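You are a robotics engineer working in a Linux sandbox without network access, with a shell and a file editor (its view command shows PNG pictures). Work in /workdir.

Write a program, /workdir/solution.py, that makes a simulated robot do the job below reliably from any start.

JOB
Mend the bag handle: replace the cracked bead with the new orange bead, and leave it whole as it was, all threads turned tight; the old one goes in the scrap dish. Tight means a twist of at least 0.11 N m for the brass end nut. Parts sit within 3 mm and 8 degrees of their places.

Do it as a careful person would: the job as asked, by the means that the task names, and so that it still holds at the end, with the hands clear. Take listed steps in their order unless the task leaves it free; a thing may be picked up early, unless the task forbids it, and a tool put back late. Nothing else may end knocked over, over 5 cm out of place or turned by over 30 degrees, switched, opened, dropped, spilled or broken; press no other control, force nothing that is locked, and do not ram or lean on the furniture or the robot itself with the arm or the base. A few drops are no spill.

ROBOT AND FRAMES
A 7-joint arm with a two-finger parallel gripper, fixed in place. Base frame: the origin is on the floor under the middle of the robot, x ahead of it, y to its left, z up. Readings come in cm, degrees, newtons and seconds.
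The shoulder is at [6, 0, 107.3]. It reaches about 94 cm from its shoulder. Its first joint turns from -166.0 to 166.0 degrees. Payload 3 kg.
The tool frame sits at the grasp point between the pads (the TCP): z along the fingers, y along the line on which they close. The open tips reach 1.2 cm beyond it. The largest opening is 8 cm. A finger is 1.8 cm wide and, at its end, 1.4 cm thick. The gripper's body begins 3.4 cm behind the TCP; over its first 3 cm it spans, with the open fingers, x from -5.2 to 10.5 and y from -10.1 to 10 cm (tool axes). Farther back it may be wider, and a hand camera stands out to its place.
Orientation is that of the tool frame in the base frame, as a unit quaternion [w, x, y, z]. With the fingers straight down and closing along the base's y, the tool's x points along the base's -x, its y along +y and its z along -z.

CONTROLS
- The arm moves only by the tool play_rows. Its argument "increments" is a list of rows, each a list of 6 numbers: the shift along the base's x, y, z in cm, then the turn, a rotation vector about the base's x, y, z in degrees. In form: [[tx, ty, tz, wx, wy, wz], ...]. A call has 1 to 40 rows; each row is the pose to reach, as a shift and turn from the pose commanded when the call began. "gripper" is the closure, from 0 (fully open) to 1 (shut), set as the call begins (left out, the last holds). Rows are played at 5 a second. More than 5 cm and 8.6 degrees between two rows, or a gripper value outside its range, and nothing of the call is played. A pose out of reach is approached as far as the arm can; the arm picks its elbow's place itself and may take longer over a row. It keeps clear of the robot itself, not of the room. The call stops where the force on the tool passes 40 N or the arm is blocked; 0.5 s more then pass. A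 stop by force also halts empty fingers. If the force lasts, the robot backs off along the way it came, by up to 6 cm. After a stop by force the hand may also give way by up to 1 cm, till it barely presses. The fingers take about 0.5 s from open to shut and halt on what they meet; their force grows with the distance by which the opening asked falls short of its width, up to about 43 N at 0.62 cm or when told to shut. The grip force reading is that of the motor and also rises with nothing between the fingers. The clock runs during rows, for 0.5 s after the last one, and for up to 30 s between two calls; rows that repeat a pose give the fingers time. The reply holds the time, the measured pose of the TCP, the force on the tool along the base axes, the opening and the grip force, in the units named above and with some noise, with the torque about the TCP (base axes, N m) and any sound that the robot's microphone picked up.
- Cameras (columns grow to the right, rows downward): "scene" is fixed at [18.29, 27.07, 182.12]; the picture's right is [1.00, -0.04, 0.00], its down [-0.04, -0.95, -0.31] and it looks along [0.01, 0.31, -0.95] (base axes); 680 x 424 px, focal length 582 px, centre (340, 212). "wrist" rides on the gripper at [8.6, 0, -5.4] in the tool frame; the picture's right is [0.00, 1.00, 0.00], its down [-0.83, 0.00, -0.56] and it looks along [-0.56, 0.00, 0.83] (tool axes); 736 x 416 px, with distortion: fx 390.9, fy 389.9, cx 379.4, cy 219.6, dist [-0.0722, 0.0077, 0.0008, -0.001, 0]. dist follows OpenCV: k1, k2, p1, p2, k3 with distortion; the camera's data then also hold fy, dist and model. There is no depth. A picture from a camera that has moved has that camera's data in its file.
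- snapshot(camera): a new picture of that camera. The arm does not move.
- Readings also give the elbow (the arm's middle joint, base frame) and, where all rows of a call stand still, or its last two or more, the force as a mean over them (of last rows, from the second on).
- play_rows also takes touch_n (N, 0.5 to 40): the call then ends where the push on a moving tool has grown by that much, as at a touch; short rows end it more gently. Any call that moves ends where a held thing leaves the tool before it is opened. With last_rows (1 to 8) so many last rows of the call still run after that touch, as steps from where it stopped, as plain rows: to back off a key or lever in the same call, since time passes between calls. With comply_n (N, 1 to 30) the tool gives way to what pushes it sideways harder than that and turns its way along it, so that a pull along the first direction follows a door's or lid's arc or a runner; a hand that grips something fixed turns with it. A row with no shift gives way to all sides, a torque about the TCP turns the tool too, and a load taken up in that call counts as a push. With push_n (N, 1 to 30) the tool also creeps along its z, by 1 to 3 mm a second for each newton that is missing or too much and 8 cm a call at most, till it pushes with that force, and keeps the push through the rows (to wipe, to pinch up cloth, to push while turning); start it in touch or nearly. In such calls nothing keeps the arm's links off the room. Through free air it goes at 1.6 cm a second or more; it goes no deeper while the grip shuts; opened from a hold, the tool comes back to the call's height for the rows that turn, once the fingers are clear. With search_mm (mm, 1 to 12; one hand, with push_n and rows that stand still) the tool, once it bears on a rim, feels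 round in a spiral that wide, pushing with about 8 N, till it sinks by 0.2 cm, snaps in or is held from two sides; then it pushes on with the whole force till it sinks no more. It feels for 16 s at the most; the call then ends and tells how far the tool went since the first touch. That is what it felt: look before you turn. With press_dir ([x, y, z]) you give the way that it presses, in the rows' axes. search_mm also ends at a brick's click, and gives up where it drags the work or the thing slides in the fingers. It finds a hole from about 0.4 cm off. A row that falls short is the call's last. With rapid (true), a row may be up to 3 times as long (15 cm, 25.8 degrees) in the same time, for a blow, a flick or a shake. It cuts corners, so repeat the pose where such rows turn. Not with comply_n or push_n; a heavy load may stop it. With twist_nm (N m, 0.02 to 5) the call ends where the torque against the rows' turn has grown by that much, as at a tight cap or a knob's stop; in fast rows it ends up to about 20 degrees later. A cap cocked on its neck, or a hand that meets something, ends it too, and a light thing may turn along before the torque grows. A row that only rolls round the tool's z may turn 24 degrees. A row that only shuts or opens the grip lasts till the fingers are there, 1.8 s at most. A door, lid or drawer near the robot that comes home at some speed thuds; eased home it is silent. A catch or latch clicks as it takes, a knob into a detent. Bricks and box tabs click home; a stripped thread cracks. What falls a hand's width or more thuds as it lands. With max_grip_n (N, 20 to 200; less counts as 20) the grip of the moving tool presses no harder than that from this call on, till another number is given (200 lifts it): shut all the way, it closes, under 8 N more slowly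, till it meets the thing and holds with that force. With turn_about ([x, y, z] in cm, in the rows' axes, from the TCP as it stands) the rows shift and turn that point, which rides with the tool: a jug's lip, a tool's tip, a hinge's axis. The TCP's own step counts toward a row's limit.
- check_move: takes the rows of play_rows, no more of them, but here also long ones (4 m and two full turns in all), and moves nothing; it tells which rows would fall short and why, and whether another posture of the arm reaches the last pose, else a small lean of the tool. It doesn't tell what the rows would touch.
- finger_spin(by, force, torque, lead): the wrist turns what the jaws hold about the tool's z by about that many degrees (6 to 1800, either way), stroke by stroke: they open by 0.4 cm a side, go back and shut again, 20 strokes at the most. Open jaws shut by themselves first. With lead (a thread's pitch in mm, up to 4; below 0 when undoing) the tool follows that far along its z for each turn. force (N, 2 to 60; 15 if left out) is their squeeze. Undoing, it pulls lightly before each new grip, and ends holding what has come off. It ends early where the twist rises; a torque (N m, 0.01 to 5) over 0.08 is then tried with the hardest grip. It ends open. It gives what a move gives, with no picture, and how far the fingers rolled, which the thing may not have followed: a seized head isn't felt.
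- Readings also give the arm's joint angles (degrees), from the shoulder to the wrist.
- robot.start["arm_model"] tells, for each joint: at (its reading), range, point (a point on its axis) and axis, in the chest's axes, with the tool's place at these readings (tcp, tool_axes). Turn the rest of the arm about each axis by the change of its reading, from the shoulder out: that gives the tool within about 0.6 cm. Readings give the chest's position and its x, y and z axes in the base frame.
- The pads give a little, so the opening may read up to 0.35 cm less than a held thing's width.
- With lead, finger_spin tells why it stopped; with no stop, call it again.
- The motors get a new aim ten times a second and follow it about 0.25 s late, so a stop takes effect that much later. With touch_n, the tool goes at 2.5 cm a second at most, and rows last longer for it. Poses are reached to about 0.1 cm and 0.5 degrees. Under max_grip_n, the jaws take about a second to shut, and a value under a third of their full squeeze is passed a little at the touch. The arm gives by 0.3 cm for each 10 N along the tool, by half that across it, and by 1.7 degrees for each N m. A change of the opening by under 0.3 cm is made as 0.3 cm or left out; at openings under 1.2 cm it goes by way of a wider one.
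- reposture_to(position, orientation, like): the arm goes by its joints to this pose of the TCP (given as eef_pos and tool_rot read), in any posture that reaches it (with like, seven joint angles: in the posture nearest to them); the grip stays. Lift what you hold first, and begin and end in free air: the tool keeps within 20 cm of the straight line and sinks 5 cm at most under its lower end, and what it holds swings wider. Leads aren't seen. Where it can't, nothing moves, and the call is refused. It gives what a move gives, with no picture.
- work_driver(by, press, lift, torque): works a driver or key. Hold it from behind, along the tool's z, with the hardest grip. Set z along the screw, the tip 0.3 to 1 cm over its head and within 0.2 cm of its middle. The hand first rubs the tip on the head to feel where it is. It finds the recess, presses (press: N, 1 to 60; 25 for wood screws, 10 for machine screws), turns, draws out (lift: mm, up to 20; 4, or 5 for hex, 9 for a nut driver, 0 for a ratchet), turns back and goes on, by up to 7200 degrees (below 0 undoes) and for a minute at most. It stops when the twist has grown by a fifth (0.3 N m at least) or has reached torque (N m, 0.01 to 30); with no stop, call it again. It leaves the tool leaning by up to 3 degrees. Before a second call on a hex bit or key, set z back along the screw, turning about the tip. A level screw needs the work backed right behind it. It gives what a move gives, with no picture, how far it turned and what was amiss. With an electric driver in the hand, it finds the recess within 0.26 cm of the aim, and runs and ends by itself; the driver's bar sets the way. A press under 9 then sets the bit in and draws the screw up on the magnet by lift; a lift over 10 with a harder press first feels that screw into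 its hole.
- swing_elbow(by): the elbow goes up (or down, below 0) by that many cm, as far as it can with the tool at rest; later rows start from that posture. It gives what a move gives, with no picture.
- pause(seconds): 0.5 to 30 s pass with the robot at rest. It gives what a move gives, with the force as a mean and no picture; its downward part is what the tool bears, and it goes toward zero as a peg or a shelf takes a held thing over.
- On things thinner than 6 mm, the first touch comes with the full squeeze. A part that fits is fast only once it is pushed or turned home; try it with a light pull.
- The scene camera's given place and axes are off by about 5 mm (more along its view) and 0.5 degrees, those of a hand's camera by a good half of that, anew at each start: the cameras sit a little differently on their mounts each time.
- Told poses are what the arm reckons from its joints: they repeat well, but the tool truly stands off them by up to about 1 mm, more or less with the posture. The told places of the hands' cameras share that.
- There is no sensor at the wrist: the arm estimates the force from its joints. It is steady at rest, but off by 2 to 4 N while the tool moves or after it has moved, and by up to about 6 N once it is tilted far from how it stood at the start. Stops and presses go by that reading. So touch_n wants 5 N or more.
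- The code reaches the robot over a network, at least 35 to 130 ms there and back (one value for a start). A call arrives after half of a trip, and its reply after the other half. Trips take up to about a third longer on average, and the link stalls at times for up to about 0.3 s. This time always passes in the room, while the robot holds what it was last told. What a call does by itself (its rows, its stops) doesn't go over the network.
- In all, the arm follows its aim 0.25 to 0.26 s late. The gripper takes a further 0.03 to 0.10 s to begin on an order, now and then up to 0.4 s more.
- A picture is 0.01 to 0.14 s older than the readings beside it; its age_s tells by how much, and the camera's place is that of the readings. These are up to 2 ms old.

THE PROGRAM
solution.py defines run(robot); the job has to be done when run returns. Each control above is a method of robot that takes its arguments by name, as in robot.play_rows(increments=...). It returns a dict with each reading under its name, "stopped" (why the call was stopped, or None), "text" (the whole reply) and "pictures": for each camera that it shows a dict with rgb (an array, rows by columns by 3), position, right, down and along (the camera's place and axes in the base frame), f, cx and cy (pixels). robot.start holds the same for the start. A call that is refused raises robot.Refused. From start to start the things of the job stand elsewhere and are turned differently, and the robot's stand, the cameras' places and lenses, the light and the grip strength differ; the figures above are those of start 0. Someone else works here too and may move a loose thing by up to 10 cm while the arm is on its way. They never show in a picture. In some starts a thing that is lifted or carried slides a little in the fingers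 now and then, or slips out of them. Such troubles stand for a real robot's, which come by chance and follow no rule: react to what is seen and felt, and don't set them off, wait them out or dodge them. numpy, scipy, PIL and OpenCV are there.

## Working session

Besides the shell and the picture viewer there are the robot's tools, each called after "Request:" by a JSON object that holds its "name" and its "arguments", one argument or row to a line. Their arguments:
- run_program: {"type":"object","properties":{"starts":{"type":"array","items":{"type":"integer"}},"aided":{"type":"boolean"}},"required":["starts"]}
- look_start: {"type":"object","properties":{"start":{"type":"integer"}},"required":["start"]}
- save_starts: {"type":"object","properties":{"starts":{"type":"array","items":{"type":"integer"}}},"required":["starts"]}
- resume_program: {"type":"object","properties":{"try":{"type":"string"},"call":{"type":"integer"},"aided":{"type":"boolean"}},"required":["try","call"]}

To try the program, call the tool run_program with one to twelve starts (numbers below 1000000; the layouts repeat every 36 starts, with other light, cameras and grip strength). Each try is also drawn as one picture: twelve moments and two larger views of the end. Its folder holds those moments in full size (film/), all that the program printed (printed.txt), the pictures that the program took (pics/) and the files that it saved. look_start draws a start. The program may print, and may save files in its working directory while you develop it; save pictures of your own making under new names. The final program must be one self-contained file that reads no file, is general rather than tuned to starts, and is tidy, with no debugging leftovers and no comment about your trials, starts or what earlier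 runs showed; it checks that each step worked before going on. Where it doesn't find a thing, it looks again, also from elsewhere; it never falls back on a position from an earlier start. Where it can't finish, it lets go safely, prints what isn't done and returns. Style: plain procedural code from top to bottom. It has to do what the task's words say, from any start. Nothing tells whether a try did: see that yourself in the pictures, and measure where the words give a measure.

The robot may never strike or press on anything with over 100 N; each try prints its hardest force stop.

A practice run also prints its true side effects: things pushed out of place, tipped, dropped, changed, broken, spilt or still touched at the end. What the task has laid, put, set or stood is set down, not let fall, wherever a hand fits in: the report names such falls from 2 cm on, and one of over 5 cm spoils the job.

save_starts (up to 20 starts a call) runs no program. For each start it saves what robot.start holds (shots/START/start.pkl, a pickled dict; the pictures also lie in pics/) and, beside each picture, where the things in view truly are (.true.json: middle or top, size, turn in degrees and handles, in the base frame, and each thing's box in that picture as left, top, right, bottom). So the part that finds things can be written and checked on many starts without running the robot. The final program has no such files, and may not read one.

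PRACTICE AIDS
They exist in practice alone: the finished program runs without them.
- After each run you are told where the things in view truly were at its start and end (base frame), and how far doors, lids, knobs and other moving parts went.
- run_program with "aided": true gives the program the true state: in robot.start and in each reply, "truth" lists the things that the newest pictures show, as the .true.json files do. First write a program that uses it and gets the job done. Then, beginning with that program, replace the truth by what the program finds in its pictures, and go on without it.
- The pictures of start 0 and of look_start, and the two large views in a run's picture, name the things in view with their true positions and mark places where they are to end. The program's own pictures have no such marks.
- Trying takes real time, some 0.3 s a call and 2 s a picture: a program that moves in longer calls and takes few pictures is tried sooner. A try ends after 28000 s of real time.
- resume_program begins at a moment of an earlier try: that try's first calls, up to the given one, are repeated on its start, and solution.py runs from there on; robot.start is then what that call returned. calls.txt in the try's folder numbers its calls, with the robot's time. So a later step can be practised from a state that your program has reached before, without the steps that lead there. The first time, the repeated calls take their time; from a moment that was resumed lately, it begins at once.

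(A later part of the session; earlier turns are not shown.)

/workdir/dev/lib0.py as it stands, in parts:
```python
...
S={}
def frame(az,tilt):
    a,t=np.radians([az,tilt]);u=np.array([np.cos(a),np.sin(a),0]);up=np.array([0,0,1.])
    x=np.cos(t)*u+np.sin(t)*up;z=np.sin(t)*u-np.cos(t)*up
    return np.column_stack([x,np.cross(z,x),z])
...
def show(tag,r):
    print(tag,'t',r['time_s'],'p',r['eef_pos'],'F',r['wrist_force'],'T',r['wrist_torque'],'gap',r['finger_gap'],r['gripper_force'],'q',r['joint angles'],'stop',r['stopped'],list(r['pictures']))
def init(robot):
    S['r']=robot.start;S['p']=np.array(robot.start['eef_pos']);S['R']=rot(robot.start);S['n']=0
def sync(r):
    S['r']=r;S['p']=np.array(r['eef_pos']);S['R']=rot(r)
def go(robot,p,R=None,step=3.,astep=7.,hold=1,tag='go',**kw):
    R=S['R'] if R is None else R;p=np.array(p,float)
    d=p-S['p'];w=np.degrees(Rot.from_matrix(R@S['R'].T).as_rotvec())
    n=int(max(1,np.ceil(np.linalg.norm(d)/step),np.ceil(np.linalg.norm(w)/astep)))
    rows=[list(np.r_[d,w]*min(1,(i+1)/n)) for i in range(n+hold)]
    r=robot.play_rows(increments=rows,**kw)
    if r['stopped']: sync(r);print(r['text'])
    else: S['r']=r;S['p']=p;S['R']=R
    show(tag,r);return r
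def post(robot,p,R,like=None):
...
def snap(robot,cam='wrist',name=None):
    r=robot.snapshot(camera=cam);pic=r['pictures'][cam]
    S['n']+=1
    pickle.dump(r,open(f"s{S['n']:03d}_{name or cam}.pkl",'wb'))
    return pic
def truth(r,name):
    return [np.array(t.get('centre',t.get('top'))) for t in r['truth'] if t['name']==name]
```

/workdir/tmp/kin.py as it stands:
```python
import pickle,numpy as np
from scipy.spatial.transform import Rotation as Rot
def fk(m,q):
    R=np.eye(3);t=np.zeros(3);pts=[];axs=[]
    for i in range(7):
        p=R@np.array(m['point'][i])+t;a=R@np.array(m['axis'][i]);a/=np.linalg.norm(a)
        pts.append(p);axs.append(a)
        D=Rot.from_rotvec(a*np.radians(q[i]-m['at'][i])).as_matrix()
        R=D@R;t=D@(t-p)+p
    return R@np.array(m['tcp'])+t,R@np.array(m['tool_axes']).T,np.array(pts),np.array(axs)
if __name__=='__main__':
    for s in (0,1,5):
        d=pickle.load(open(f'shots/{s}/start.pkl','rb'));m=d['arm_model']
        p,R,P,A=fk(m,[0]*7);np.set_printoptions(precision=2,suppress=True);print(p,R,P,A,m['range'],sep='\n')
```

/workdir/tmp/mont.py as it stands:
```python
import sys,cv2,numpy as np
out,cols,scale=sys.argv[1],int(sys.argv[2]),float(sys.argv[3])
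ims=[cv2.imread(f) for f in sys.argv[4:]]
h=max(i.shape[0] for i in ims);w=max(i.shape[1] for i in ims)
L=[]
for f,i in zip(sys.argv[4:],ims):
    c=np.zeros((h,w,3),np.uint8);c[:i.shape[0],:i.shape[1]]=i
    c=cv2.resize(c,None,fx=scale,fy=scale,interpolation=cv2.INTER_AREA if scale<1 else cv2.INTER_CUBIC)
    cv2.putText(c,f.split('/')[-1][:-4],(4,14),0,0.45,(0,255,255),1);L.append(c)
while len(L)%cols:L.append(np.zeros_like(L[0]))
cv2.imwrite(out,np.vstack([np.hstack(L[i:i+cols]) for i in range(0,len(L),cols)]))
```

View /workdir/tmp/m.png

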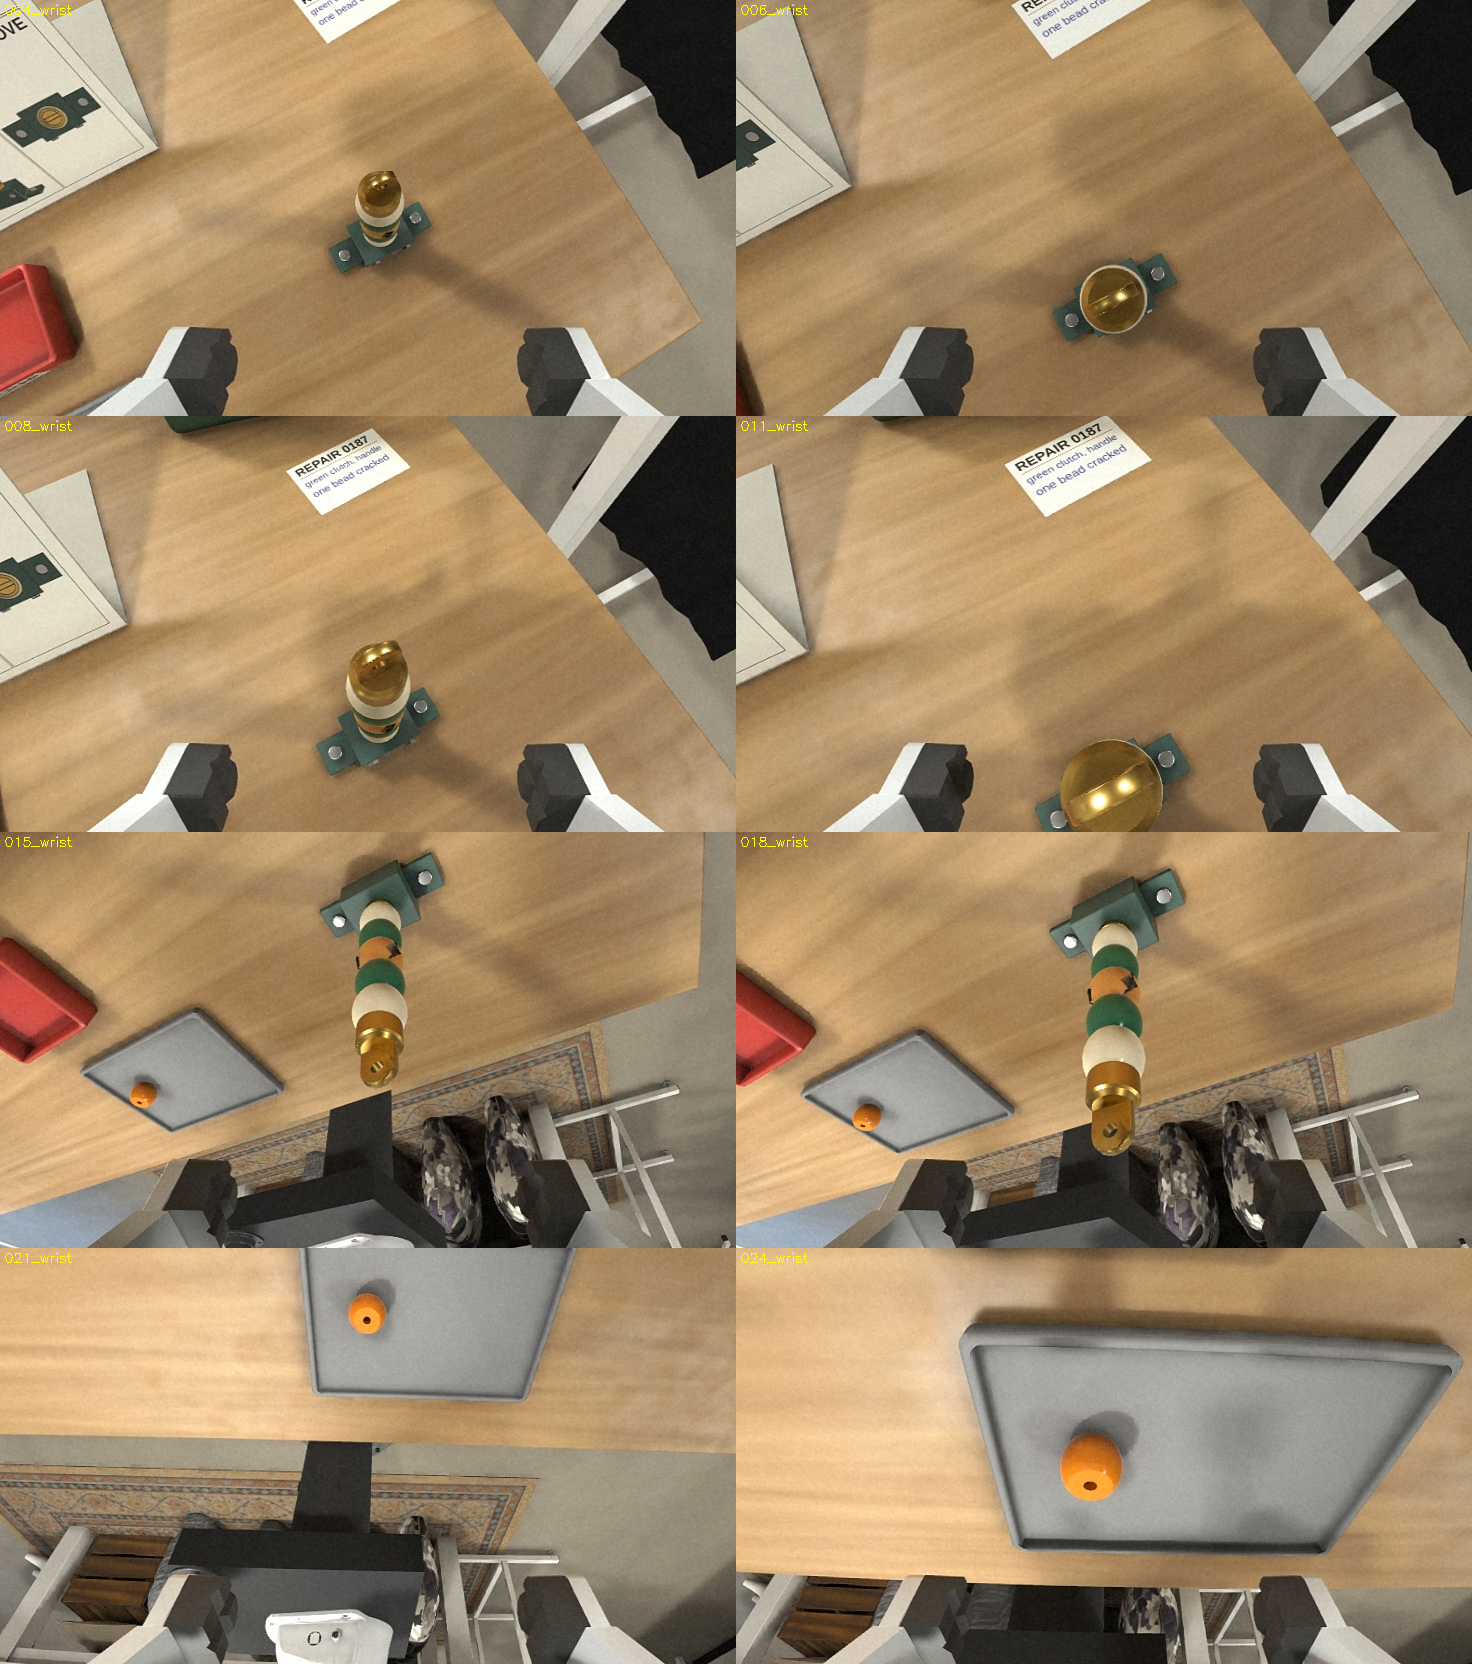

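```bash
cd /workdir; python3 - <<'E'
import cv2,numpy as np
P='runs/004_start0/pics/'
def c(n,x,y,w,h,k): 
    im=cv2.imread(P+n+'_wrist.png');return cv2.resize(im[y:y+h,x:x+w],None,fx=k,fy=k,interpolation=cv2.INTER_CUBIC)
a=c('018',320,130,120,200,4);b=np.vstack([c('024',305,170,100,100,4),c('006',328,250,100,100,4)]);d=np.vstack([c('006',160,316,100,100,4),c('006',505,316,100,100,4)])
cv2.imwrite('tmp/c.png',np.hstack([a,b,d]))
E
cat runs/004_start0/calls.txt | head -30; cat runs/004_start0/pics/018_wrist.json; cat runs/004_start0/pics/024_wrist.json; head -c 1500 runs/004_start0/printed.txt
```

```text
1 5.6 s reposture_to
2 7.6 s play_rows
3 7.7 s snapshot
4 9.1 s play_rows
5 9.2 s snapshot
6 10.2 s play_rows
7 10.3 s snapshot
8 11.8 s play_rows
9 11.9 s snapshot
10 12.0 s snapshot
11 14.1 s play_rows
12 16.0 s play_rows
13 16.1 s snapshot
14 17.3 s play_rows
15 17.4 s snapshot
16 18.4 s play_rows
17 21.9 s play_rows
18 22.0 s snapshot
19 23.9 s play_rows
20 24.0 s snapshot
21 25.4 s play_rows
22 25.5 s snapshot
23 27.9 s play_rows
{"position": [45.75, 75.22, 98.0], "right": [0.8843, -0.4669, -0.0024], "down": [-0.326, -0.6212, 0.7126], "along": [-0.3342, -0.6294, -0.7016], "f": 390.9, "cx": 379.4, "cy": 219.6, "fy": 389.9, "dist": [-0.0722, 0.0077, 0.0008, -0.001, 0], "model": "radial", "age_s": 0.032}{"position": [8.45, 69.68, 86.77], "right": [0.9994, 0.0331, -0.0041], "down": [0.0263, -0.7043, 0.7094], "along": [0.0206, -0.7091, -0.7048], "f": 390.9, "cx": 379.4, "cy": 219.6, "fy": 389.9, "dist": [-0.0722, 0.0077, 0.0008, -0.001, 0], "model": "radial", "age_s": 0.042}[{'name': 'cream bead', 'centre': [40.5, 65.0, 78.3], 'size': [2.5, 2.5, 2.2], 'yaw': 0.0, 'tilt': 0, 'foot_top_z': [77.2, 79.4]}, {'name': 'green bead', 'centre': [40.5, 65.0, 80.5], 'size': [2.5,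 2.5, 2.2], 'yaw': 0.0, 'tilt': 0, 'foot_top_z': [79.4, 81.6]}, {'name': 'orange bead', 'centre': [8.0, 58.5, 75.6], 'size': [2.5, 2.5, 2.2], 'yaw': 0.0, 'tilt': 0, 'foot_top_z': [74.5, 76.7]}, {'name': 'green bead', 'centre': [40.5, 65.0, 84.9], 'size': [2.5, 2.5, 2.2], 'yaw': 0.0, 'tilt': 0, 'foot_top_z': [83.8, 86.0]}, {'name': 'cream bead', 'centre': [40.5, 65.0, 87.1], 'size': [2.5, 2.5, 2.2], 'yaw': 0.0, 'tilt': 0, 'foot_top_z': [86.0, 88.2]}, {'name': 'brass end nut', 'centre': [40.5, 65.0, 89.8], 'size': [2.1, 2.1, 3.3], 'yaw': 0.0, 'tilt': 0, 'foot_top_z': [88.2, 91.5]}, {'name': 'cracked bead', 'centre': [40.5, 65.0, 82.7], 'size': [2.5, 2.5, 2.2], 'yaw': 0.0, 'tilt': 0, 'foot_top_z': [81.6, 83.8]}, {'name': 'scrap dish', 'top': [7.5, 72.5, 74.5], 'size': [9.6, 7.6], 'yaw': 0.0}]
post t 5.6 p [30.05, 44.94, 105.0] F [0.9, -2.7, 0.5] T [0.26, -0.04, 0.21] gap 7.99 0.1 q [59.0, -12.4, -0.9, 156.8, -16.1, -9.7, -167.0] stop None []
time_s: 5.6
eef_pos: [30.05, 44.94, 105.0]
tool_rot: [-0.198, 0.792, 0.475, 0.328]
wrist_force: [0.9, -2.7, 0.5]
wrist_torque: [0.26, -0.04, 0.21]
finger_gap: 7.99
gripper_force: 0.1
joint angles: [59.0, -12.4, -0.9, 156.8, -16.1, -9.7, -167.0]
elbow: [6.81, 1.0, 139.89]
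chest position: [0.01, -0.01, 107.29]
chest axes: [[1.0, 0.0, 0.0], [0.0, 1.0,
```

View /workdir/tmp/c.png

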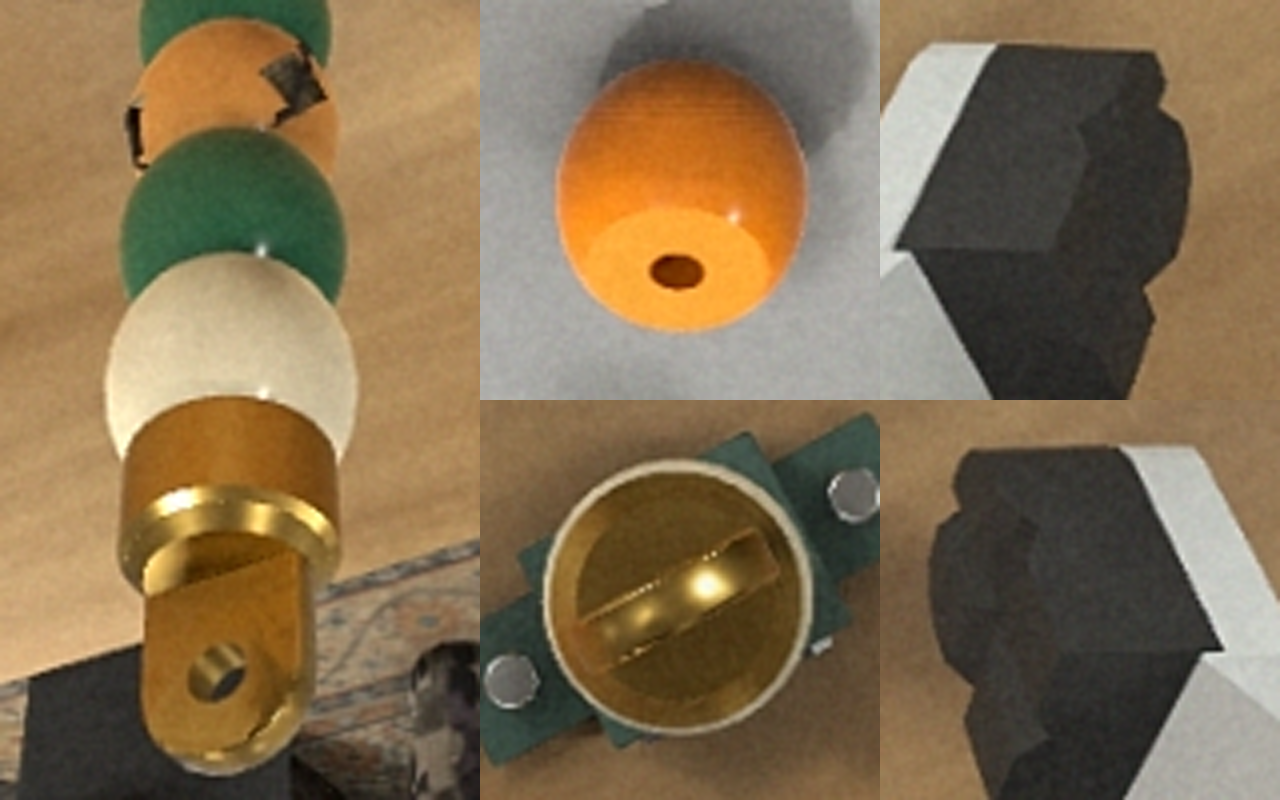

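```bash
cd /workdir; python3 - <<'E'
s=open('dev/lib0.py').read()
s=s.replace("""    if r['stopped']: sync(r);print(r['text'])
    else: S['r']=r;S['p']=p;S['R']=R
    show(tag,r);return r""","""    sync(r)
    if r['stopped']: print(extra(r))
    show(tag,r);print('    err',(S['p']-p)*10,'mm',np.degrees(Rot.from_matrix(S['R']@R.T).as_rotvec()));return r
def extra(r):
    skip=('time_s','eef_pos','tool_rot','wrist_','finger_gap','gripper_force','joint angles','elbow:','chest')
    return ' | '.join(l for l in r['text'].split('\\n') if not l.startswith(skip))
def grip(robot,g,n=4,**kw):
    r=robot.play_rows(increments=[[0]*6]*n,gripper=g,**kw);sync(r);show('grip',r);print('   ',extra(r));return r
def spin(robot,**kw):
    r=robot.finger_spin(**kw);sync(r);show('spin',r);print('   ',extra(r));return r
def tr(r,*names):
    print('   TRUTH',[(t['name'],t.get('centre'),t['yaw'],t.get('tilt')) for t in r.get('truth',[]) if any(n in t['name'] for n in names)])""")
s=s.replace("    return pic\n","    tr(r,'nut','rod','bead')\n    return pic\n")
open('dev/lib0.py','w').write(s)
E
cat > dev/t2.py <<'E'
def run(robot):
    init(robot)
    H=np.array([40.5,65,0]);az=62
    R=frame(az+180,0)
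    go(robot,H+[0,0,98],R,step=4)
    go(robot,H+[0,0,94],R);snap(robot)
    for i in range(3): go(robot,H+[0,0,94],R)
    go(robot,H+[0,0,89.6],R,step=1,gripper=0.5)
    for i in range(2): go(robot,H+[0,0,89.6],R)
    snap(robot)
    grip(robot,1,n=8,max_grip_n=20);snap(robot)
    r=spin(robot,by=-360,lead=-1.0,force=30);print(r.keys());snap(robot)
    r=spin(robot,by=-1800,lead=-1.0,force=15);snap(robot)
E
cat dev/lib0.py dev/t2.py > solution.py
```

```text
(no output)
```

Request:
{"name": "run_program", "arguments": {
  "starts": [0],
  "aided": true
}}

```text
start 0: the program ran to its end; ended at 118 s after 16 calls; force stops 0; side effects: none; picture: runs/005_start0/film.png
truly, at the start (base frame, cm): cream bead middle [40.5, 65.0, 78.3], turned 0.0 degrees; green bead middle [40.5, 65.0, 80.5], turned 0.0 degrees; orange bead middle [8.0, 58.5, 75.6], turned 0.0 degrees; green bead middle [40.5, 65.0, 84.9], turned 0.0 degrees; cream bead middle [40.5, 65.0, 87.1], turned 0.0 degrees; brass end nut middle [40.5, 65.0, 89.8], turned 0.0 degrees; cracked bead middle [40.5, 65.0, 82.7], turned 0.0 degrees; scrap dish top [7.5, 72.5, 74.5], turned 0.0 degrees
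truly, at the end (base frame, cm): cream bead middle [40.5, 65.0, 78.3], turned 0.0 degrees; green bead middle [40.5, 65.0, 80.5], turned 0.0 degrees; orange bead middle [8.0, 58.5, 75.6], turned 0.0 degrees; green bead middle [40.5, 65.0, 84.9], turned 1.0 degrees; cream bead middle [40.5, 65.0, 87.1], turned 1.0 degrees; handle rod middle [40.5, 65.0, 81.7], turned 0.0 degrees; brass end nut middle [40.5, 65.0, 90.1], turned -156.0 degrees; cracked bead middle [40.5, 65.0, 82.7], turned 0.0 degrees; scrap dish top [7.5, 72.5, 74.5], turned 0.0 degrees; repair slip middle [49.5, 88.0, 74.0], turned 7.0 degrees; bead tray middle [12.5, 57.5, 74.5], turned 0.0 degrees; scrap dish middle [7.5, 72.5, 75.3], turned 0.0 degrees; clutch bag middle [46.4, 100.6, 81.6], turned -12.0 degrees; bag handle leaflet middle [5.6, 91.5, 87.3], turned 0.0 degrees
, 0), ('orange bead', [8.0, 58.5, 75.6], 0.0, 0), ('green bead', [40.5, 65.0, 84.9], 0.0, 0), ('cream bead', [40.5, 65.0, 87.1], 0.0, 0), ('handle rod', [40.5, 65.0, 81.7], 0.0, 0), ('brass end nut', [40.5, 65.0, 89.8], 0.0, 0), ('cracked bead', [40.5, 65.0, 82.7], 0.0, 0), ('bead tray', [12.5, 57.5, 74.5], 0.0, 0)]
grip t 16.4 p [40.43, 65.06, 89.67] F [-3.4, -1.7, 0.1] T [0.3, 0.03, 0.09] gap 1.92 20.8 q [49.6, 46.0, 17.3, 77.5, -14.7, 58.9, 7.1] stop None []
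    mean force: [-2.07, -1.84, -0.44] | joints allow a turn about the tool's z of: [130.0, -230.0]
   TRUTH [('cream bead', [40.5, 65.0, 78.3], 0.0, 0), ('green bead', [40.5, 65.0, 80.5], 0.0, 0), ('orange bead', [8.0, 58.5, 75.6], 0.0, 0), ('green bead', [40.5, 65.0, 84.9], 0.0, 0), ('cream bead', [40.5, 65.0, 87.1], 0.0, 0), ('handle rod', [40.5, 65.0, 81.7], 0.0, 0), ('brass end nut', [40.5, 65.0, 89.8], 0.0, 0), ('cracked bead', [40.5, 65.0, 82.7], 0.0, 0), ('bead tray', [12.5, 57.5, 74.5], 0.0, 0)]
spin t 47.3 p [40.35, 65.0, 89.83] F [-0.3, -0.8, 0.0] T [-0.01, 0.1, -0.08] gap 3.1 0.0 q [32.3, 53.6, 43.5, 76.8, -38.4, 64.4, -160.9] stop None []
    mean force: [-0.34, -0.75, -0.04] | fingers rolled: -360.0 | strokes: 4
dict_keys(['stopped', 'text', 'time_s', 'eef_pos', 'tool_rot', 'wrist_force', 'mean force', 'wrist_torque', 'finger_gap', 'gripper_force', 'joint angles', 'elbow', 'chest position', 'chest axes', 'fingers rolled', 'strokes', 'truth', 'pictures'])
   TRUTH [('cream bead', [40.5, 65.0, 78.3], 0.0, 0), ('green bead', [40.5, 65.0, 80.5], 0.0, 0), ('orange bead', [8.0, 58.5, 75.6], 0.0, 0), ('green bead', [40.5, 65.0, 84.9], 1.0, 0), ('cream bead', [40.5, 65.0, 87.1], 1.0, 0), ('handle rod', [40.5, 65.0, 81.7], 0.0, 0), ('brass end nut', [40.5, 65.0, 89.9], -6.0, 0), ('cracked bead', [40.5, 65.0, 82.7], 0.0, 0), ('bead tray', [12.5, 57.5, 74.5], 0.0, 0)]
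spin t 118.0 p [40.35, 65.07, 90.2] F [-0.4, -0.6, -0.6] T [0.0, -0.07, -0.05] gap 3.07 0.0 q [30.7, 53.8, 45.6, 77.6, -40.2, 63.9, -190.1] stop None []
    mean force: [-0.34, -0.69, -0.6] | fingers rolled: -930.0 | strokes: 6
   TRUTH [('cream bead', [40.5, 65.0, 78.3], 0.0, 0), ('green bead', [40.5, 65.0, 80.5], 0.0, 0), ('orange bead', [8.0, 58.5, 75.6], 0.0, 0), ('green bead', [40.5, 65.0, 84.9], 1.0, 0), ('cream bead', [40.5, 65.0, 87.1], 1.0, 0), ('handle rod', [40.5, 65.0, 81.7], 0.0, 0), ('brass end nut', [40.5, 65.0, 90.1], -156.0, 0), ('cracked bead', [40.5, 65.0, 82.7], 0.0, 0), ('bead tray', [12.5, 57.5, 74.5], 0.0, 0)]
```

```bash
cd /workdir; grep -v TRUTH runs/005_start0/printed.txt | cut -c1-200 | head -20; python3 - <<'E'
import pickle
print(pickle.load(open('/workdir/runs/005_start0/s005_wrist.pkl','rb'))['text'])
E
python3 tmp/mont.py tmp/m.png 2 0.7 $(ls runs/005_start0/pics/*wrist.png | grep -v 000_ | head -4)
```

```text
go t 3.9 p [40.48, 64.99, 98.05] F [-0.2, -0.8, 0.7] T [-0.01, -0.14, 0.04] gap 7.99 0.1 q [49.1, 40.6, 18.5, 74.2, -12.9, 67.4, 6.7] stop None []
    err [-0.2 -0.1  0.5] mm [-0.22  0.14 -0.25]
go t 5.1 p [40.5, 65.01, 94.05] F [-1.0, -0.9, 0.0] T [0.19, -0.19, 0.07] gap 7.99 0.0 q [49.1, 42.5, 18.0, 77.0, -13.9, 62.3, 6.9] stop None []
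    err [0.  0.1 0.5] mm [ 0.18 -0.29  0.1 ]
go t 6.3 p [40.5, 64.99, 93.93] F [0.1, -0.3, 0.0] T [0.14, 0.02, 0.14] gap 7.99 0.1 q [48.9, 42.8, 18.1, 76.8, -13.5, 62.5, 6.6] stop None []
    err [ 0.  -0.1 -0.7] mm [0.24 0.28 0.1 ]
go t 8.0 p [40.49, 65.0, 93.92] F [-1.7, -0.8, -0.2] T [0.13, -0.08, 0.06] gap 7.99 0.1 q [49.3, 42.9, 17.8, 76.4, -14.0, 63.0, 7.0] stop None []
    err [-0.1  0.  -0.8] mm [-0.39 -0.24  0.1 ]
go t 9.0 p [40.53, 64.99, 94.05] F [-0.6, -2.2, 0.0] T [0.29, 0.07, -0.06] gap 7.99 0.1 q [48.9, 42.7, 18.2, 76.7, -13.5, 62.6, 6.6] stop None []
    err [ 0.3 -0.1  0.5] mm [0.24 0.28 0.1 ]
go t 10.9 p [40.49, 65.0, 89.57] F [0.2, -0.1, -0.1] T [0.12, 0.16, 0.13] gap 4.01 0.1 q [49.5, 45.7, 17.1, 78.2, -14.7, 58.0, 7.9] stop None []
    err [-0.1  0.  -0.3] mm [ 0.02 -0.26 -0.41]
go t 11.9 p [40.49, 65.01, 89.59] F [-0.1, -1.5, -0.3] T [0.28, 0.11, 0.12] gap 4.01 0.1 q [49.2, 45.9, 17.5, 77.9, -14.4, 58.3, 7.1] stop None []
    err [-0.1  0.1 -0.1] mm [0.14 0.22 0.1 ]
go t 12.9 p [40.49, 65.01, 89.71] F [0.2, -2.4, -1.5] T [0.31, 0.12, -0.02] gap 4.01 0.1 q [49.7, 45.9, 17.1, 77.6, -14.8, 58.9, 7.5] stop None []
    err [-0.1  0.1  1.1] mm [-0.39 -0.24  0.1 ]
grip t 16.4 p [40.43, 65.06, 89.67] F [-3.4, -1.7, 0.1] T [0.3, 0.03, 0.09] gap 1.92 20.8 q [49.6, 46.0, 17.3, 77.5, -14.7, 58.9, 7.1] stop None []
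    mean force: [-2.07, -1.84, -0.44] | joints allow a turn about the tool's z of: [130.0, -230.0]
spin t 47.3 p [40.35, 65.0, 89.83] F [-0.3, -0.8, 0.0] T [-0.01, 0.1, -0.08] gap 3.1 0.0 q [32.3, 53.6, 43.5, 76.8, -38.4, 64.4, -160.9] stop None []
    mean force: [-0.34, -0.75, -0.04] | fingers rolled: -360.0 | strokes: 4
taken
```

View /workdir/tmp/m.png

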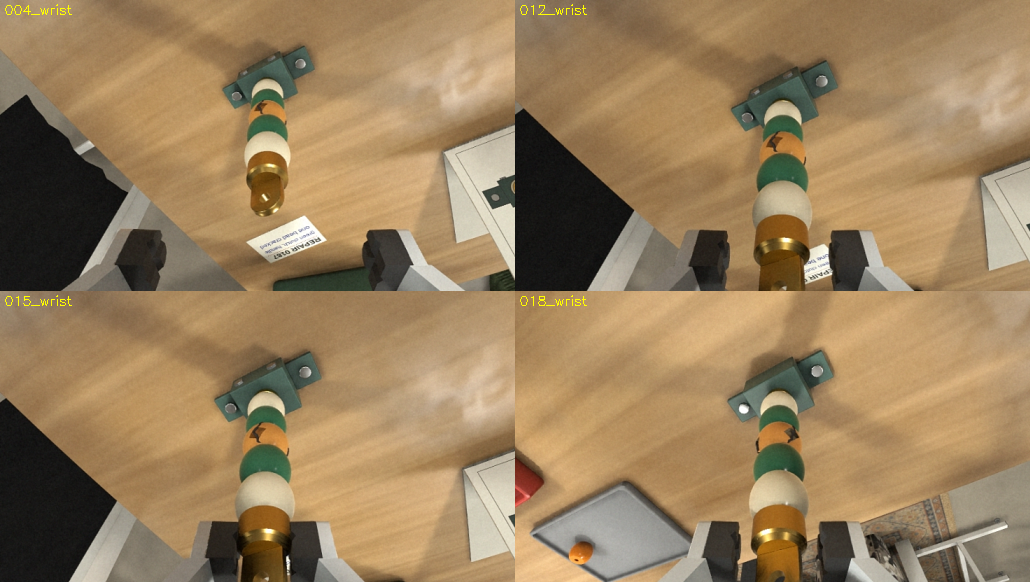

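```bash
cd /workdir; sed -i "s/    tr(r,'nut','rod','bead')/    tr(r,*S.get('watch',('nut','rod')))/" dev/lib0.py; cat > dev/t3.py <<'E'
def run(robot):
    init(robot)
    for i in range(6):
        r=spin(robot,by=-1800,lead=-0.7,force=15);snap(robot)
        if r['finger_gap']<2.4: break
    go(robot,S['p']+[0,0,3],step=0.5);snap(robot)
    go(robot,S['p']+[0,0,3],step=0.5);snap(robot)
E
cat dev/lib0.py dev/t3.py > solution.py; tail -3 runs/005_start0/calls.txt
```

```text
14 47.4 s snapshot
15 118.0 s finger_spin
16 118.2 s snapshot
```

Request:
{"name": "resume_program", "arguments": {
  "try": "runs/005_start0",
  "call": 15,
  "aided": true
}}

```text
start 0: the program ran to its end; ended at 191 s after 6 calls; force stops 0; side effects: handle end is still touched; picture: runs/006_start0/film.png
truly, at the start (base frame, cm): cream bead middle [40.5, 65.0, 78.3], turned 0.0 degrees; green bead middle [40.5, 65.0, 80.5], turned 0.0 degrees; orange bead middle [8.0, 58.5, 75.6], turned 0.0 degrees; green bead middle [40.5, 65.0, 84.9], turned 0.0 degrees; cream bead middle [40.5, 65.0, 87.1], turned 0.0 degrees; brass end nut middle [40.5, 65.0, 89.8], turned 0.0 degrees; cracked bead middle [40.5, 65.0, 82.7], turned 0.0 degrees; scrap dish top [7.5, 72.5, 74.5], turned 0.0 degrees
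truly, at the end (base frame, cm): cream bead middle [40.5, 65.0, 78.3], turned 0.0 degrees; green bead middle [40.5, 65.0, 80.5], turned 0.0 degrees; orange bead middle [8.0, 58.5, 75.6], turned 0.0 degrees; green bead middle [40.5, 65.0, 84.9], turned 1.0 degrees; cream bead middle [40.5, 65.0, 87.1], turned 1.0 degrees; handle rod middle [40.5, 65.0, 81.7], turned 0.0 degrees; brass end nut middle [40.5, 65.0, 96.9], turned 23.0 degrees; cracked bead middle [40.5, 65.0, 82.7], turned 0.0 degrees; scrap dish top [7.5, 72.5, 74.5], turned 0.0 degrees; repair slip middle [49.5, 88.0, 74.0], turned 7.0 degrees; bead tray middle [12.5, 57.5, 74.5], turned 0.0 degrees; clutch bag middle [46.4, 100.6, 81.6], turned -12.0 degrees; scrap dish middle [7.5, 72.5, 75.3], turned 0.0 degrees
spin t 186.9 p [40.43, 65.06, 90.99] F [-0.5, -1.1, 0.3] T [-0.07, 0.07, -0.11] gap 1.87 21.0 q [30.1, 53.3, 46.3, 77.8, -39.5, 64.0, -190.3] stop it has come off its thread and is still held []
    fingers rolled: -900.0 | strokes: 6 | stopped: it has come off its thread and is still held
   TRUTH [('handle rod', [40.5, 65.0, 81.7], 0.0, 0), ('brass end nut', [40.6, 65.0, 90.8], 23.0, 0)]
go t 189.1 p [40.4, 65.04, 94.08] F [-0.3, -1.8, 0.5] T [0.06, 0.06, -0.24] gap 1.87 21.3 q [29.6, 51.1, 47.5, 77.0, -38.1, 66.7, -191.0] stop None []
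    err [-0.3 -0.2  0.9] mm [-0.   -0.    0.16]
   TRUTH [('handle rod', [40.5, 65.0, 81.7], 0.0, 0), ('brass end nut', [40.5, 65.0, 93.9], 23.0, 0)]
go t 191.2 p [40.4, 65.06, 97.1] F [0.7, -0.7, -1.6] T [-0.01, 0.16, -0.2] gap 1.87 21.0 q [29.5, 49.3, 48.5, 75.6, -36.8, 69.6, -191.7] stop None []
    err [0.  0.2 0.2] mm [0. 0. 0.]
   TRUTH [('handle rod', [40.5, 65.0, 81.7], 0.0, 0), ('brass end nut', [40.5, 65.0, 96.9], 23.0, 0)]
```

```bash
cd /workdir
cat > dev/t4.py <<'E'
def run(robot):
    init(robot);S['watch']=('nut',)
    H=np.array([40.5,65,0]);az=62
    snap(robot)
    P=np.array([18,61,0]);R=frame(az+15,0)
    go(robot,P+[0,0,97],R);go(robot,P+[0,0,77],R);go(robot,P+[0,0,75],R,step=0.3,touch_n=5);snap(robot)
    grip(robot,0.5);snap(robot);go(robot,P+[0,0,97],R);snap(robot)
    R=frame(az+30,42);z=R[:,2]
    for name,h,P in (('cream',87.1,[17,54,0]),('green',84.9,[12,54,0]),('cracked',82.7,[7.5,72.5,0])):
        S['watch']=(name,);P=np.array(P)
        go(robot,H+[0,0,97]-0.6*z,R);snap(robot)
        go(robot,H+[0,0,92]-0.6*z,R);snap(robot)
        go(robot,H+[0,0,h]-0.6*z,R,step=1,touch_n=8);go(robot,H+[0,0,h]-0.6*z,R);snap(robot)
        grip(robot,1,n=8,max_grip_n=25);snap(robot)
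        go(robot,S['p']+[0,0,92-h],step=0.6,touch_n=12);snap(robot)
        go(robot,P+[0,0,92]-0.6*z,R)
        go(robot,P+[0,0,77]-0.6*z,R,touch_n=10);go(robot,P+[0,0,75]-0.6*z,R,step=0.2,touch_n=5);snap(robot)
        grip(robot,0.5);go(robot,P+[0,0,82]-0.6*z,R);snap(robot);go(robot,P+[0,0,97]-0.6*z,R)
    go(robot,H+[0,0,97]-0.6*z,R);go(robot,H+[0,0,92]-0.6*z,R);snap(robot)
    go(robot,H+[0,0,91.5],frame(az+30,0));snap(robot)
    go(robot,H+[0,0,88],frame(az+30,0));snap(robot)
    go(robot,H+[0,0,97]-0.6*z,R)
E
cat dev/lib0.py dev/t4.py > solution.py; tail -3 runs/006_start0/calls.txt
```

```text
19 189.2 s snapshot
20 191.2 s play_rows
21 191.3 s snapshot
```

Request:
{"name": "resume_program", "arguments": {
  "try": "runs/006_start0",
  "call": 20,
  "aided": true
}}

```text
start 0: the program crashed; ended at 222 s after 23 calls; force stops 0; side effects: handle bead is still touched; picture: runs/007_start0/film.png
truly, at the start (base frame, cm): cream bead middle [40.5, 65.0, 78.3], turned 0.0 degrees; green bead middle [40.5, 65.0, 80.5], turned 0.0 degrees; orange bead middle [8.0, 58.5, 75.6], turned 0.0 degrees; green bead middle [40.5, 65.0, 84.9], turned 0.0 degrees; cream bead middle [40.5, 65.0, 87.1], turned 0.0 degrees; brass end nut middle [40.5, 65.0, 89.8], turned 0.0 degrees; cracked bead middle [40.5, 65.0, 82.7], turned 0.0 degrees; scrap dish top [7.5, 72.5, 74.5], turned 0.0 degrees
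truly, at the end (base frame, cm): cream bead middle [40.5, 65.0, 78.3], turned 0.0 degrees; green bead middle [40.5, 65.0, 80.5], turned 0.0 degrees; orange bead middle [8.0, 58.5, 75.6], turned 0.0 degrees; green bead middle [40.5, 65.0, 84.9], turned 1.0 degrees; cream bead middle [17.1, 54.1, 83.0], turned 1.0 degrees; handle rod middle [40.5, 65.0, 81.7], turned 0.0 degrees; brass end nut middle [18.1, 60.9, 76.1], turned 9.0 degrees; cracked bead middle [40.5, 65.0, 82.7], turned 0.0 degrees; scrap dish top [7.5, 72.5, 74.5], turned 0.0 degrees; bead tray middle [12.5, 57.5, 74.5], turned 0.0 degrees; scrap dish middle [7.5, 72.5, 75.3], turned 0.0 degrees; bag handle leaflet middle [5.6, 91.5, 87.3], turned 0.0 degrees
  0.21 -0.36] mm [-0.13  0.19 -0.02]
   TRUTH [('cream bead', [40.5, 65.0, 78.3], 0.0, 0), ('cream bead', [40.5, 65.0, 87.1], 1.0, 0)]
go t 208.1 p [40.51, 64.58, 87.6] F [0.5, -2.0, 0.8] T [0.01, 0.08, 0.1] gap 3.96 0.0 q [14.3, 56.2, 46.8, 103.7, -46.8, 5.0, -190.6] stop None []
    err [-0.04 -0.19  0.54] mm [-0.05 -0.3   0.14]
go t 209.1 p [40.49, 64.66, 87.5] F [-0.6, -1.2, 1.0] T [-0.11, 0.01, -0.04] gap 3.96 0.2 q [14.0, 56.8, 47.3, 103.5, -46.6, 5.4, -191.0] stop None []
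    err [-0.24  0.61 -0.46] mm [-0.09  0.24  0.09]
   TRUTH [('cream bead', [40.5, 65.0, 78.3], 0.0, 0), ('cream bead', [40.5, 65.0, 87.1], 1.0, 0)]
grip t 212.2 p [40.44, 64.67, 87.5] F [-4.1, -2.2, 1.0] T [-0.02, -0.08, -0.09] gap 2.45 24.5 q [14.0, 56.8, 47.4, 103.5, -46.6, 5.5, -191.1] stop None []
    mean force: [-3.22, -1.92, 0.99] | joints allow a turn about the tool's z of: [360.0, -30.0]
   TRUTH [('cream bead', [40.5, 65.0, 78.3], 0.0, 0), ('cream bead', [40.5, 65.0, 87.1], 1.0, 0)]
go t 215.1 p [40.48, 64.64, 92.45] F [-1.9, -1.7, -0.5] T [0.08, -0.14, -0.31] gap 2.45 24.7 q [9.8, 53.2, 53.1, 105.3, -45.1, 9.9, -191.2] stop None []
    err [ 0.4 -0.3  0.5] mm [-0.03  0.03 -0.08]
   TRUTH [('cream bead', [40.5, 65.0, 78.3], 0.0, 0), ('cream bead', [40.6, 65.0, 92.1], 1.0, 0)]
go t 217.8 p [17.07, 53.55, 92.46] F [0.2, -2.0, 1.2] T [0.07, 0.04, 0.09] gap 2.45 24.5 q [46.2, 15.5, 23.5, 148.1, -26.4, -23.8, -177.0] stop None []
    err [ 0.56 -0.49  0.14] mm [ 0.28 -0.15 -0.24]
go t 222.1 p [17.04, 53.74, 83.37] F [-0.4, 0.1, 0.1] T [-0.12, -0.15, 0.01] gap 2.45 24.1 q [41.1, 34.8, 33.9, 144.8, 0.0, -32.5, -208.4] stop None []
    err [ 0.26  1.41 59.24] mm [-0.64  0.18 -0.01]
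Traceback (most recent call last):
  File "solution.py", line 64, in run
    go(robot,P+[0,0,77]-0.6*z,R,touch_n=10);go(robot,P+[0,0,75]-0.6*z,R,step=0.2,touch_n=5);snap(robot)
                                            ~~^^^^^^^^^^^^^^^^^^^^^^^^^^^^^^^^^^^^^^^^^^^^^
  File "solution.py", line 24, in go
    r=robot.play_rows(increments=rows,**kw)
Refused: the rows must be a list of 1 to 40 entries
```

```bash
cd /workdir; cat > tmp/reach.py <<'E'
import sys;sys.path.insert(0,'tmp');sys.path.insert(0,'dev')
from kin import *
from lib0 import frame
from scipy.optimize import least_squares
m=pickle.load(open('shots/0/start.pkl','rb'))['arm_model'];lo,hi=np.array(m['range']).T
def ik(p,R,q0):
    q=np.array(q0,float)
    for it in range(60):
        t,T,P,A=fk(m,q);t=t+[0,0,107.3];P=P+[0,0,107.3]
        e=np.r_[p-t,20*Rot.from_matrix(R@T.T).as_rotvec()]
        J=np.vstack([np.cross(A,t-P).T,20*A.T]);J[:,2]=0
        if np.linalg.norm(e)<.02:break
        dq=J.T@np.linalg.solve(J@J.T+1*np.eye(6),e);q+=np.degrees(dq)*min(1,.4/np.abs(dq).max())
    return q,np.linalg.norm(e)
for r in (40,48,57,65,72,78,80.5):
  for z in (76,83,93):
    s=f'r{r} z{z}: '
    for off in (0,-30,-45,-60,-90,-120):
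        R=frame(off,40);q,e=ik(np.array([6+r,0,z]),R,[0,20,0,110,0,20,-180-off])
        s+=f' |{off}: '+('  --  unreach   ' if e>.1 else f'{q[3]:3.0f} {q[4]:3.0f} {q[5]:3.0f} {q[6]:4.0f}')
    print(s)
E
python3 tmp/reach.py; grep -A2 -E "^go" runs/007_start0/printed.txt | cut -c1-150 | sed -n 1,14p;  python3 tmp/mont.py tmp/m.png 3 0.6 $(ls runs/007_start0/pics/*wrist.png | tail -9)
```

```text
r40 z76:  |0: 160   0 -63 -180 |-30: 149 -138  32  -10 |-45: 149 -118  34  -14 |-60: 147 -99  37  -17 |-90: 142 -65  44  -19 |-120: 134 -38  53  -17
r40 z83:  |0: 168   0 -53 -180 |-30: 154 -129  25  -23 |-45: 155 -108  31  -28 |-60: 153 -89  36  -30 |-90: 146 -57  48  -29 |-120: 137 -34  60  -22
r40 z93:  |0: 176   0 -30 -180 |-30: 161 -103  17  -55 |-45: 161 -84  29  -56 |-60: 158 -70  40  -53 |-90: 148 -48  58  -42 |-120: 137 -30  71  -30
r48 z76:  |0: 149   0 -51 -180 |-30: 136 -133  27  -19 |-45: 136 -112  31  -24 |-60: 135 -93  36  -27 |-90: 128 -60  47  -28 |-120: 119 -36  59  -23
r48 z83:  |0: 156   0 -43 -180 |-30: 141 -123  22  -31 |-45: 142 -102  29  -36 |-60: 140 -84  36  -38 |-90: 132 -55  51  -35 |-120: 121 -33  65  -27
r48 z93:  |0: 162   0 -25 -180 |-30: 147 -99  17  -59 |-45: 147 -82  29  -59 |-60: 145 -69  40  -56 |-90: 134 -47  59  -46 |-120: 122 -30  75  -33
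r57 z76:  |0: 135   0 -39 -180 |-30: 121 -122  22  -32 |-45: 122 -102  29  -37 |-60: 120 -84  36  -39 |-90: 111 -55  51  -37 |-120:  98 -33  67  -30
r57 z83:  |0: 141   0 -32 -180 |-30: 126 -112  19  -44 |-45: 127 -93  28  -48 |-60: 125 -77  37  -48 |-90: 115 -51  55  -43 |-120: 101 -32  72  -33
r57 z93:  |0: 145   0 -19 -180 |-30: 133 -90  17  -68 |-45: 132 -76  29  -66 |-60: 128 -65  41  -62 |-90: 116 -46  62  -51 |-120: 101 -30  80  -37
r65 z76:  |0: 120   0 -28 -180 |-30: 107 -108  19  -48 |-45: 107 -90  28  -50 |-60: 105 -75  37  -51 |-90:  93 -50  56  -46 |-120:  74 -31  77  -36
r65 z83:  |0: 125   0 -23 -180 |-30: 112 -98  18  -59 |-45: 112 -82  28  -59 |-60: 109 -69  39  -57 |-90:  96 -47  60  -50 |-120:  77 -31  81  -38
r65 z93:  |0: 130   0 -12 -180 |-30: 119 -78  18  -80 |-45: 117 -69  30  -74 |-60: 113 -60  43  -69 |-90:  98 -44  66  -57 |-120:  77 -30  88  -42
r72 z76:  |0: 105   0 -19 -180 |-30:  93 -92  18  -65 |-45:  92 -79  28  -64 |-60:  89 -66  39  -62 |-90:  71 -46  63  -55 |-120:   --  unreach   
r72 z83:  |0: 110   0 -14 -180 |-30:  99 -83  18  -75 |-45:  98 -72  30  -71 |-60:  93 -62  41  -67 |-90:  76 -44  66  -57 |-120:  36 -30  97  -48
r72 z93:  |0: 114  -0  -5 -180 |-30: 105 -67  20  -92 |-45: 102 -61  33  -83 |-60:  96 -55  46  -76 |-90:  77 -42  72  -63 |-120:  37 -31 103  -51
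r78 z76:  |0:  89   0 -10 -180 |-30:  79 -76  19  -82 |-45:  77 -67  31  -77 |-60:  71 -58  43  -72 |-90:  30 -41  77  -68 |-120:   --  unreach   
r78 z83:  |0:  95   0  -6 -180 |-30:  86 -69  20  -90 |-45:  83 -63  32  -82 |-60:  76 -55  45  -76 |-90:  45 -41  76  -67 |-120:   --  unreach   
r78 z93:  |0:  99  -0   1 -180 |-30:  91 -56  23 -102 |-45:  87 -54  36  -91 |-60:  79 -50  50  -83 |-90:  49 -40  81  -71 |-120:   --  unreach   
r80.5 z76:  |0:  81   0  -6 -180 |-30:  72 -68  20  -90 |-45:  69 -62  32  -83 |-60:  60 -54  46  -77 |-90:   --  unreach    |-120:   --  unreach   
r80.5 z83:  |0:  88  -0  -3 -180 |-30:  79 -62  21  -96 |-45:  75 -58  34  -87 |-60:  67 -52  48  -80 |-90:   --  unreach    |-120:   --  unreach   
r80.5 z93:  |0:  92  -0   5 -180 |-30:  85 -51  24 -107 |-45:  79 -51  38  -95 |-60:  70 -48  52  -86 |-90:   --  unreach    |-120:   --  unreach   
go t 193.7 p [17.98, 61.0, 96.97] F [-0.1, -1.2, 0.0] T [0.11, 0.05, -0.02] gap 1.87 20.8 q [29.1, 30.9, 56.0, 107.5, -30.2, 58.1, -158.9] stop None [
    err [-0.2  0.  -0.3] mm [-0.25 -0.05  0.09]
go t 195.9 p [18.01, 60.97, 76.94] F [-2.6, -1.2, -1.0] T [0.07, -0.21, -0.07] gap 1.87 21.3 q [40.7, 50.0, 39.5, 106.5, -47.6, 41.0, -149.0] stop Non
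    err [ 0.1 -0.3 -0.6] mm [ 0.41  0.03 -0.07]
joints allow a turn about the tool's z of: [330.0, -70.0] | stopped in row 4: the force on the tool changed by as much as was asked; the commanded pos
go t 197.3 p [17.99, 60.96, 76.35] F [-0.3, -0.4, 0.3] T [0.01, 0.09, 0.09] gap 1.87 20.5 q [41.1, 50.7, 39.0, 106.2, -48.0, 40.7, -148.8] stop stoppe
    err [-0.1 -0.4 13.5] mm [ 0.32 -0.04 -0.07]
   TRUTH [('brass end nut', [18.1, 60.9, 76.2], 9.0, 0)]
--
go t 201.4 p [18.03, 61.01, 97.03] F [-1.4, -1.1, 0.4] T [0.06, -0.05, -0.13] gap 3.96 0.0 q [28.6, 31.2, 56.7, 107.5, -30.7, 58.1, -158.6] stop None 
    err [0.3 0.1 0.3] mm [-0.02 -0.16  0.02]
   TRUTH [('brass end nut', [18.1, 60.9, 76.1], 9.0, 0)]
go t 203.9 p [40.5, 64.59, 97.46] F [-1.9, -1.7, 0.7] T [-0.12, 0.02, -0.16] gap 3.96 0.0 q [5.7, 50.3, 59.3, 106.1, -43.0, 14.7, -191.7] stop None []
    err [-0.14 -0.09  0.14] mm [-0.16  0.16  0.06]
```

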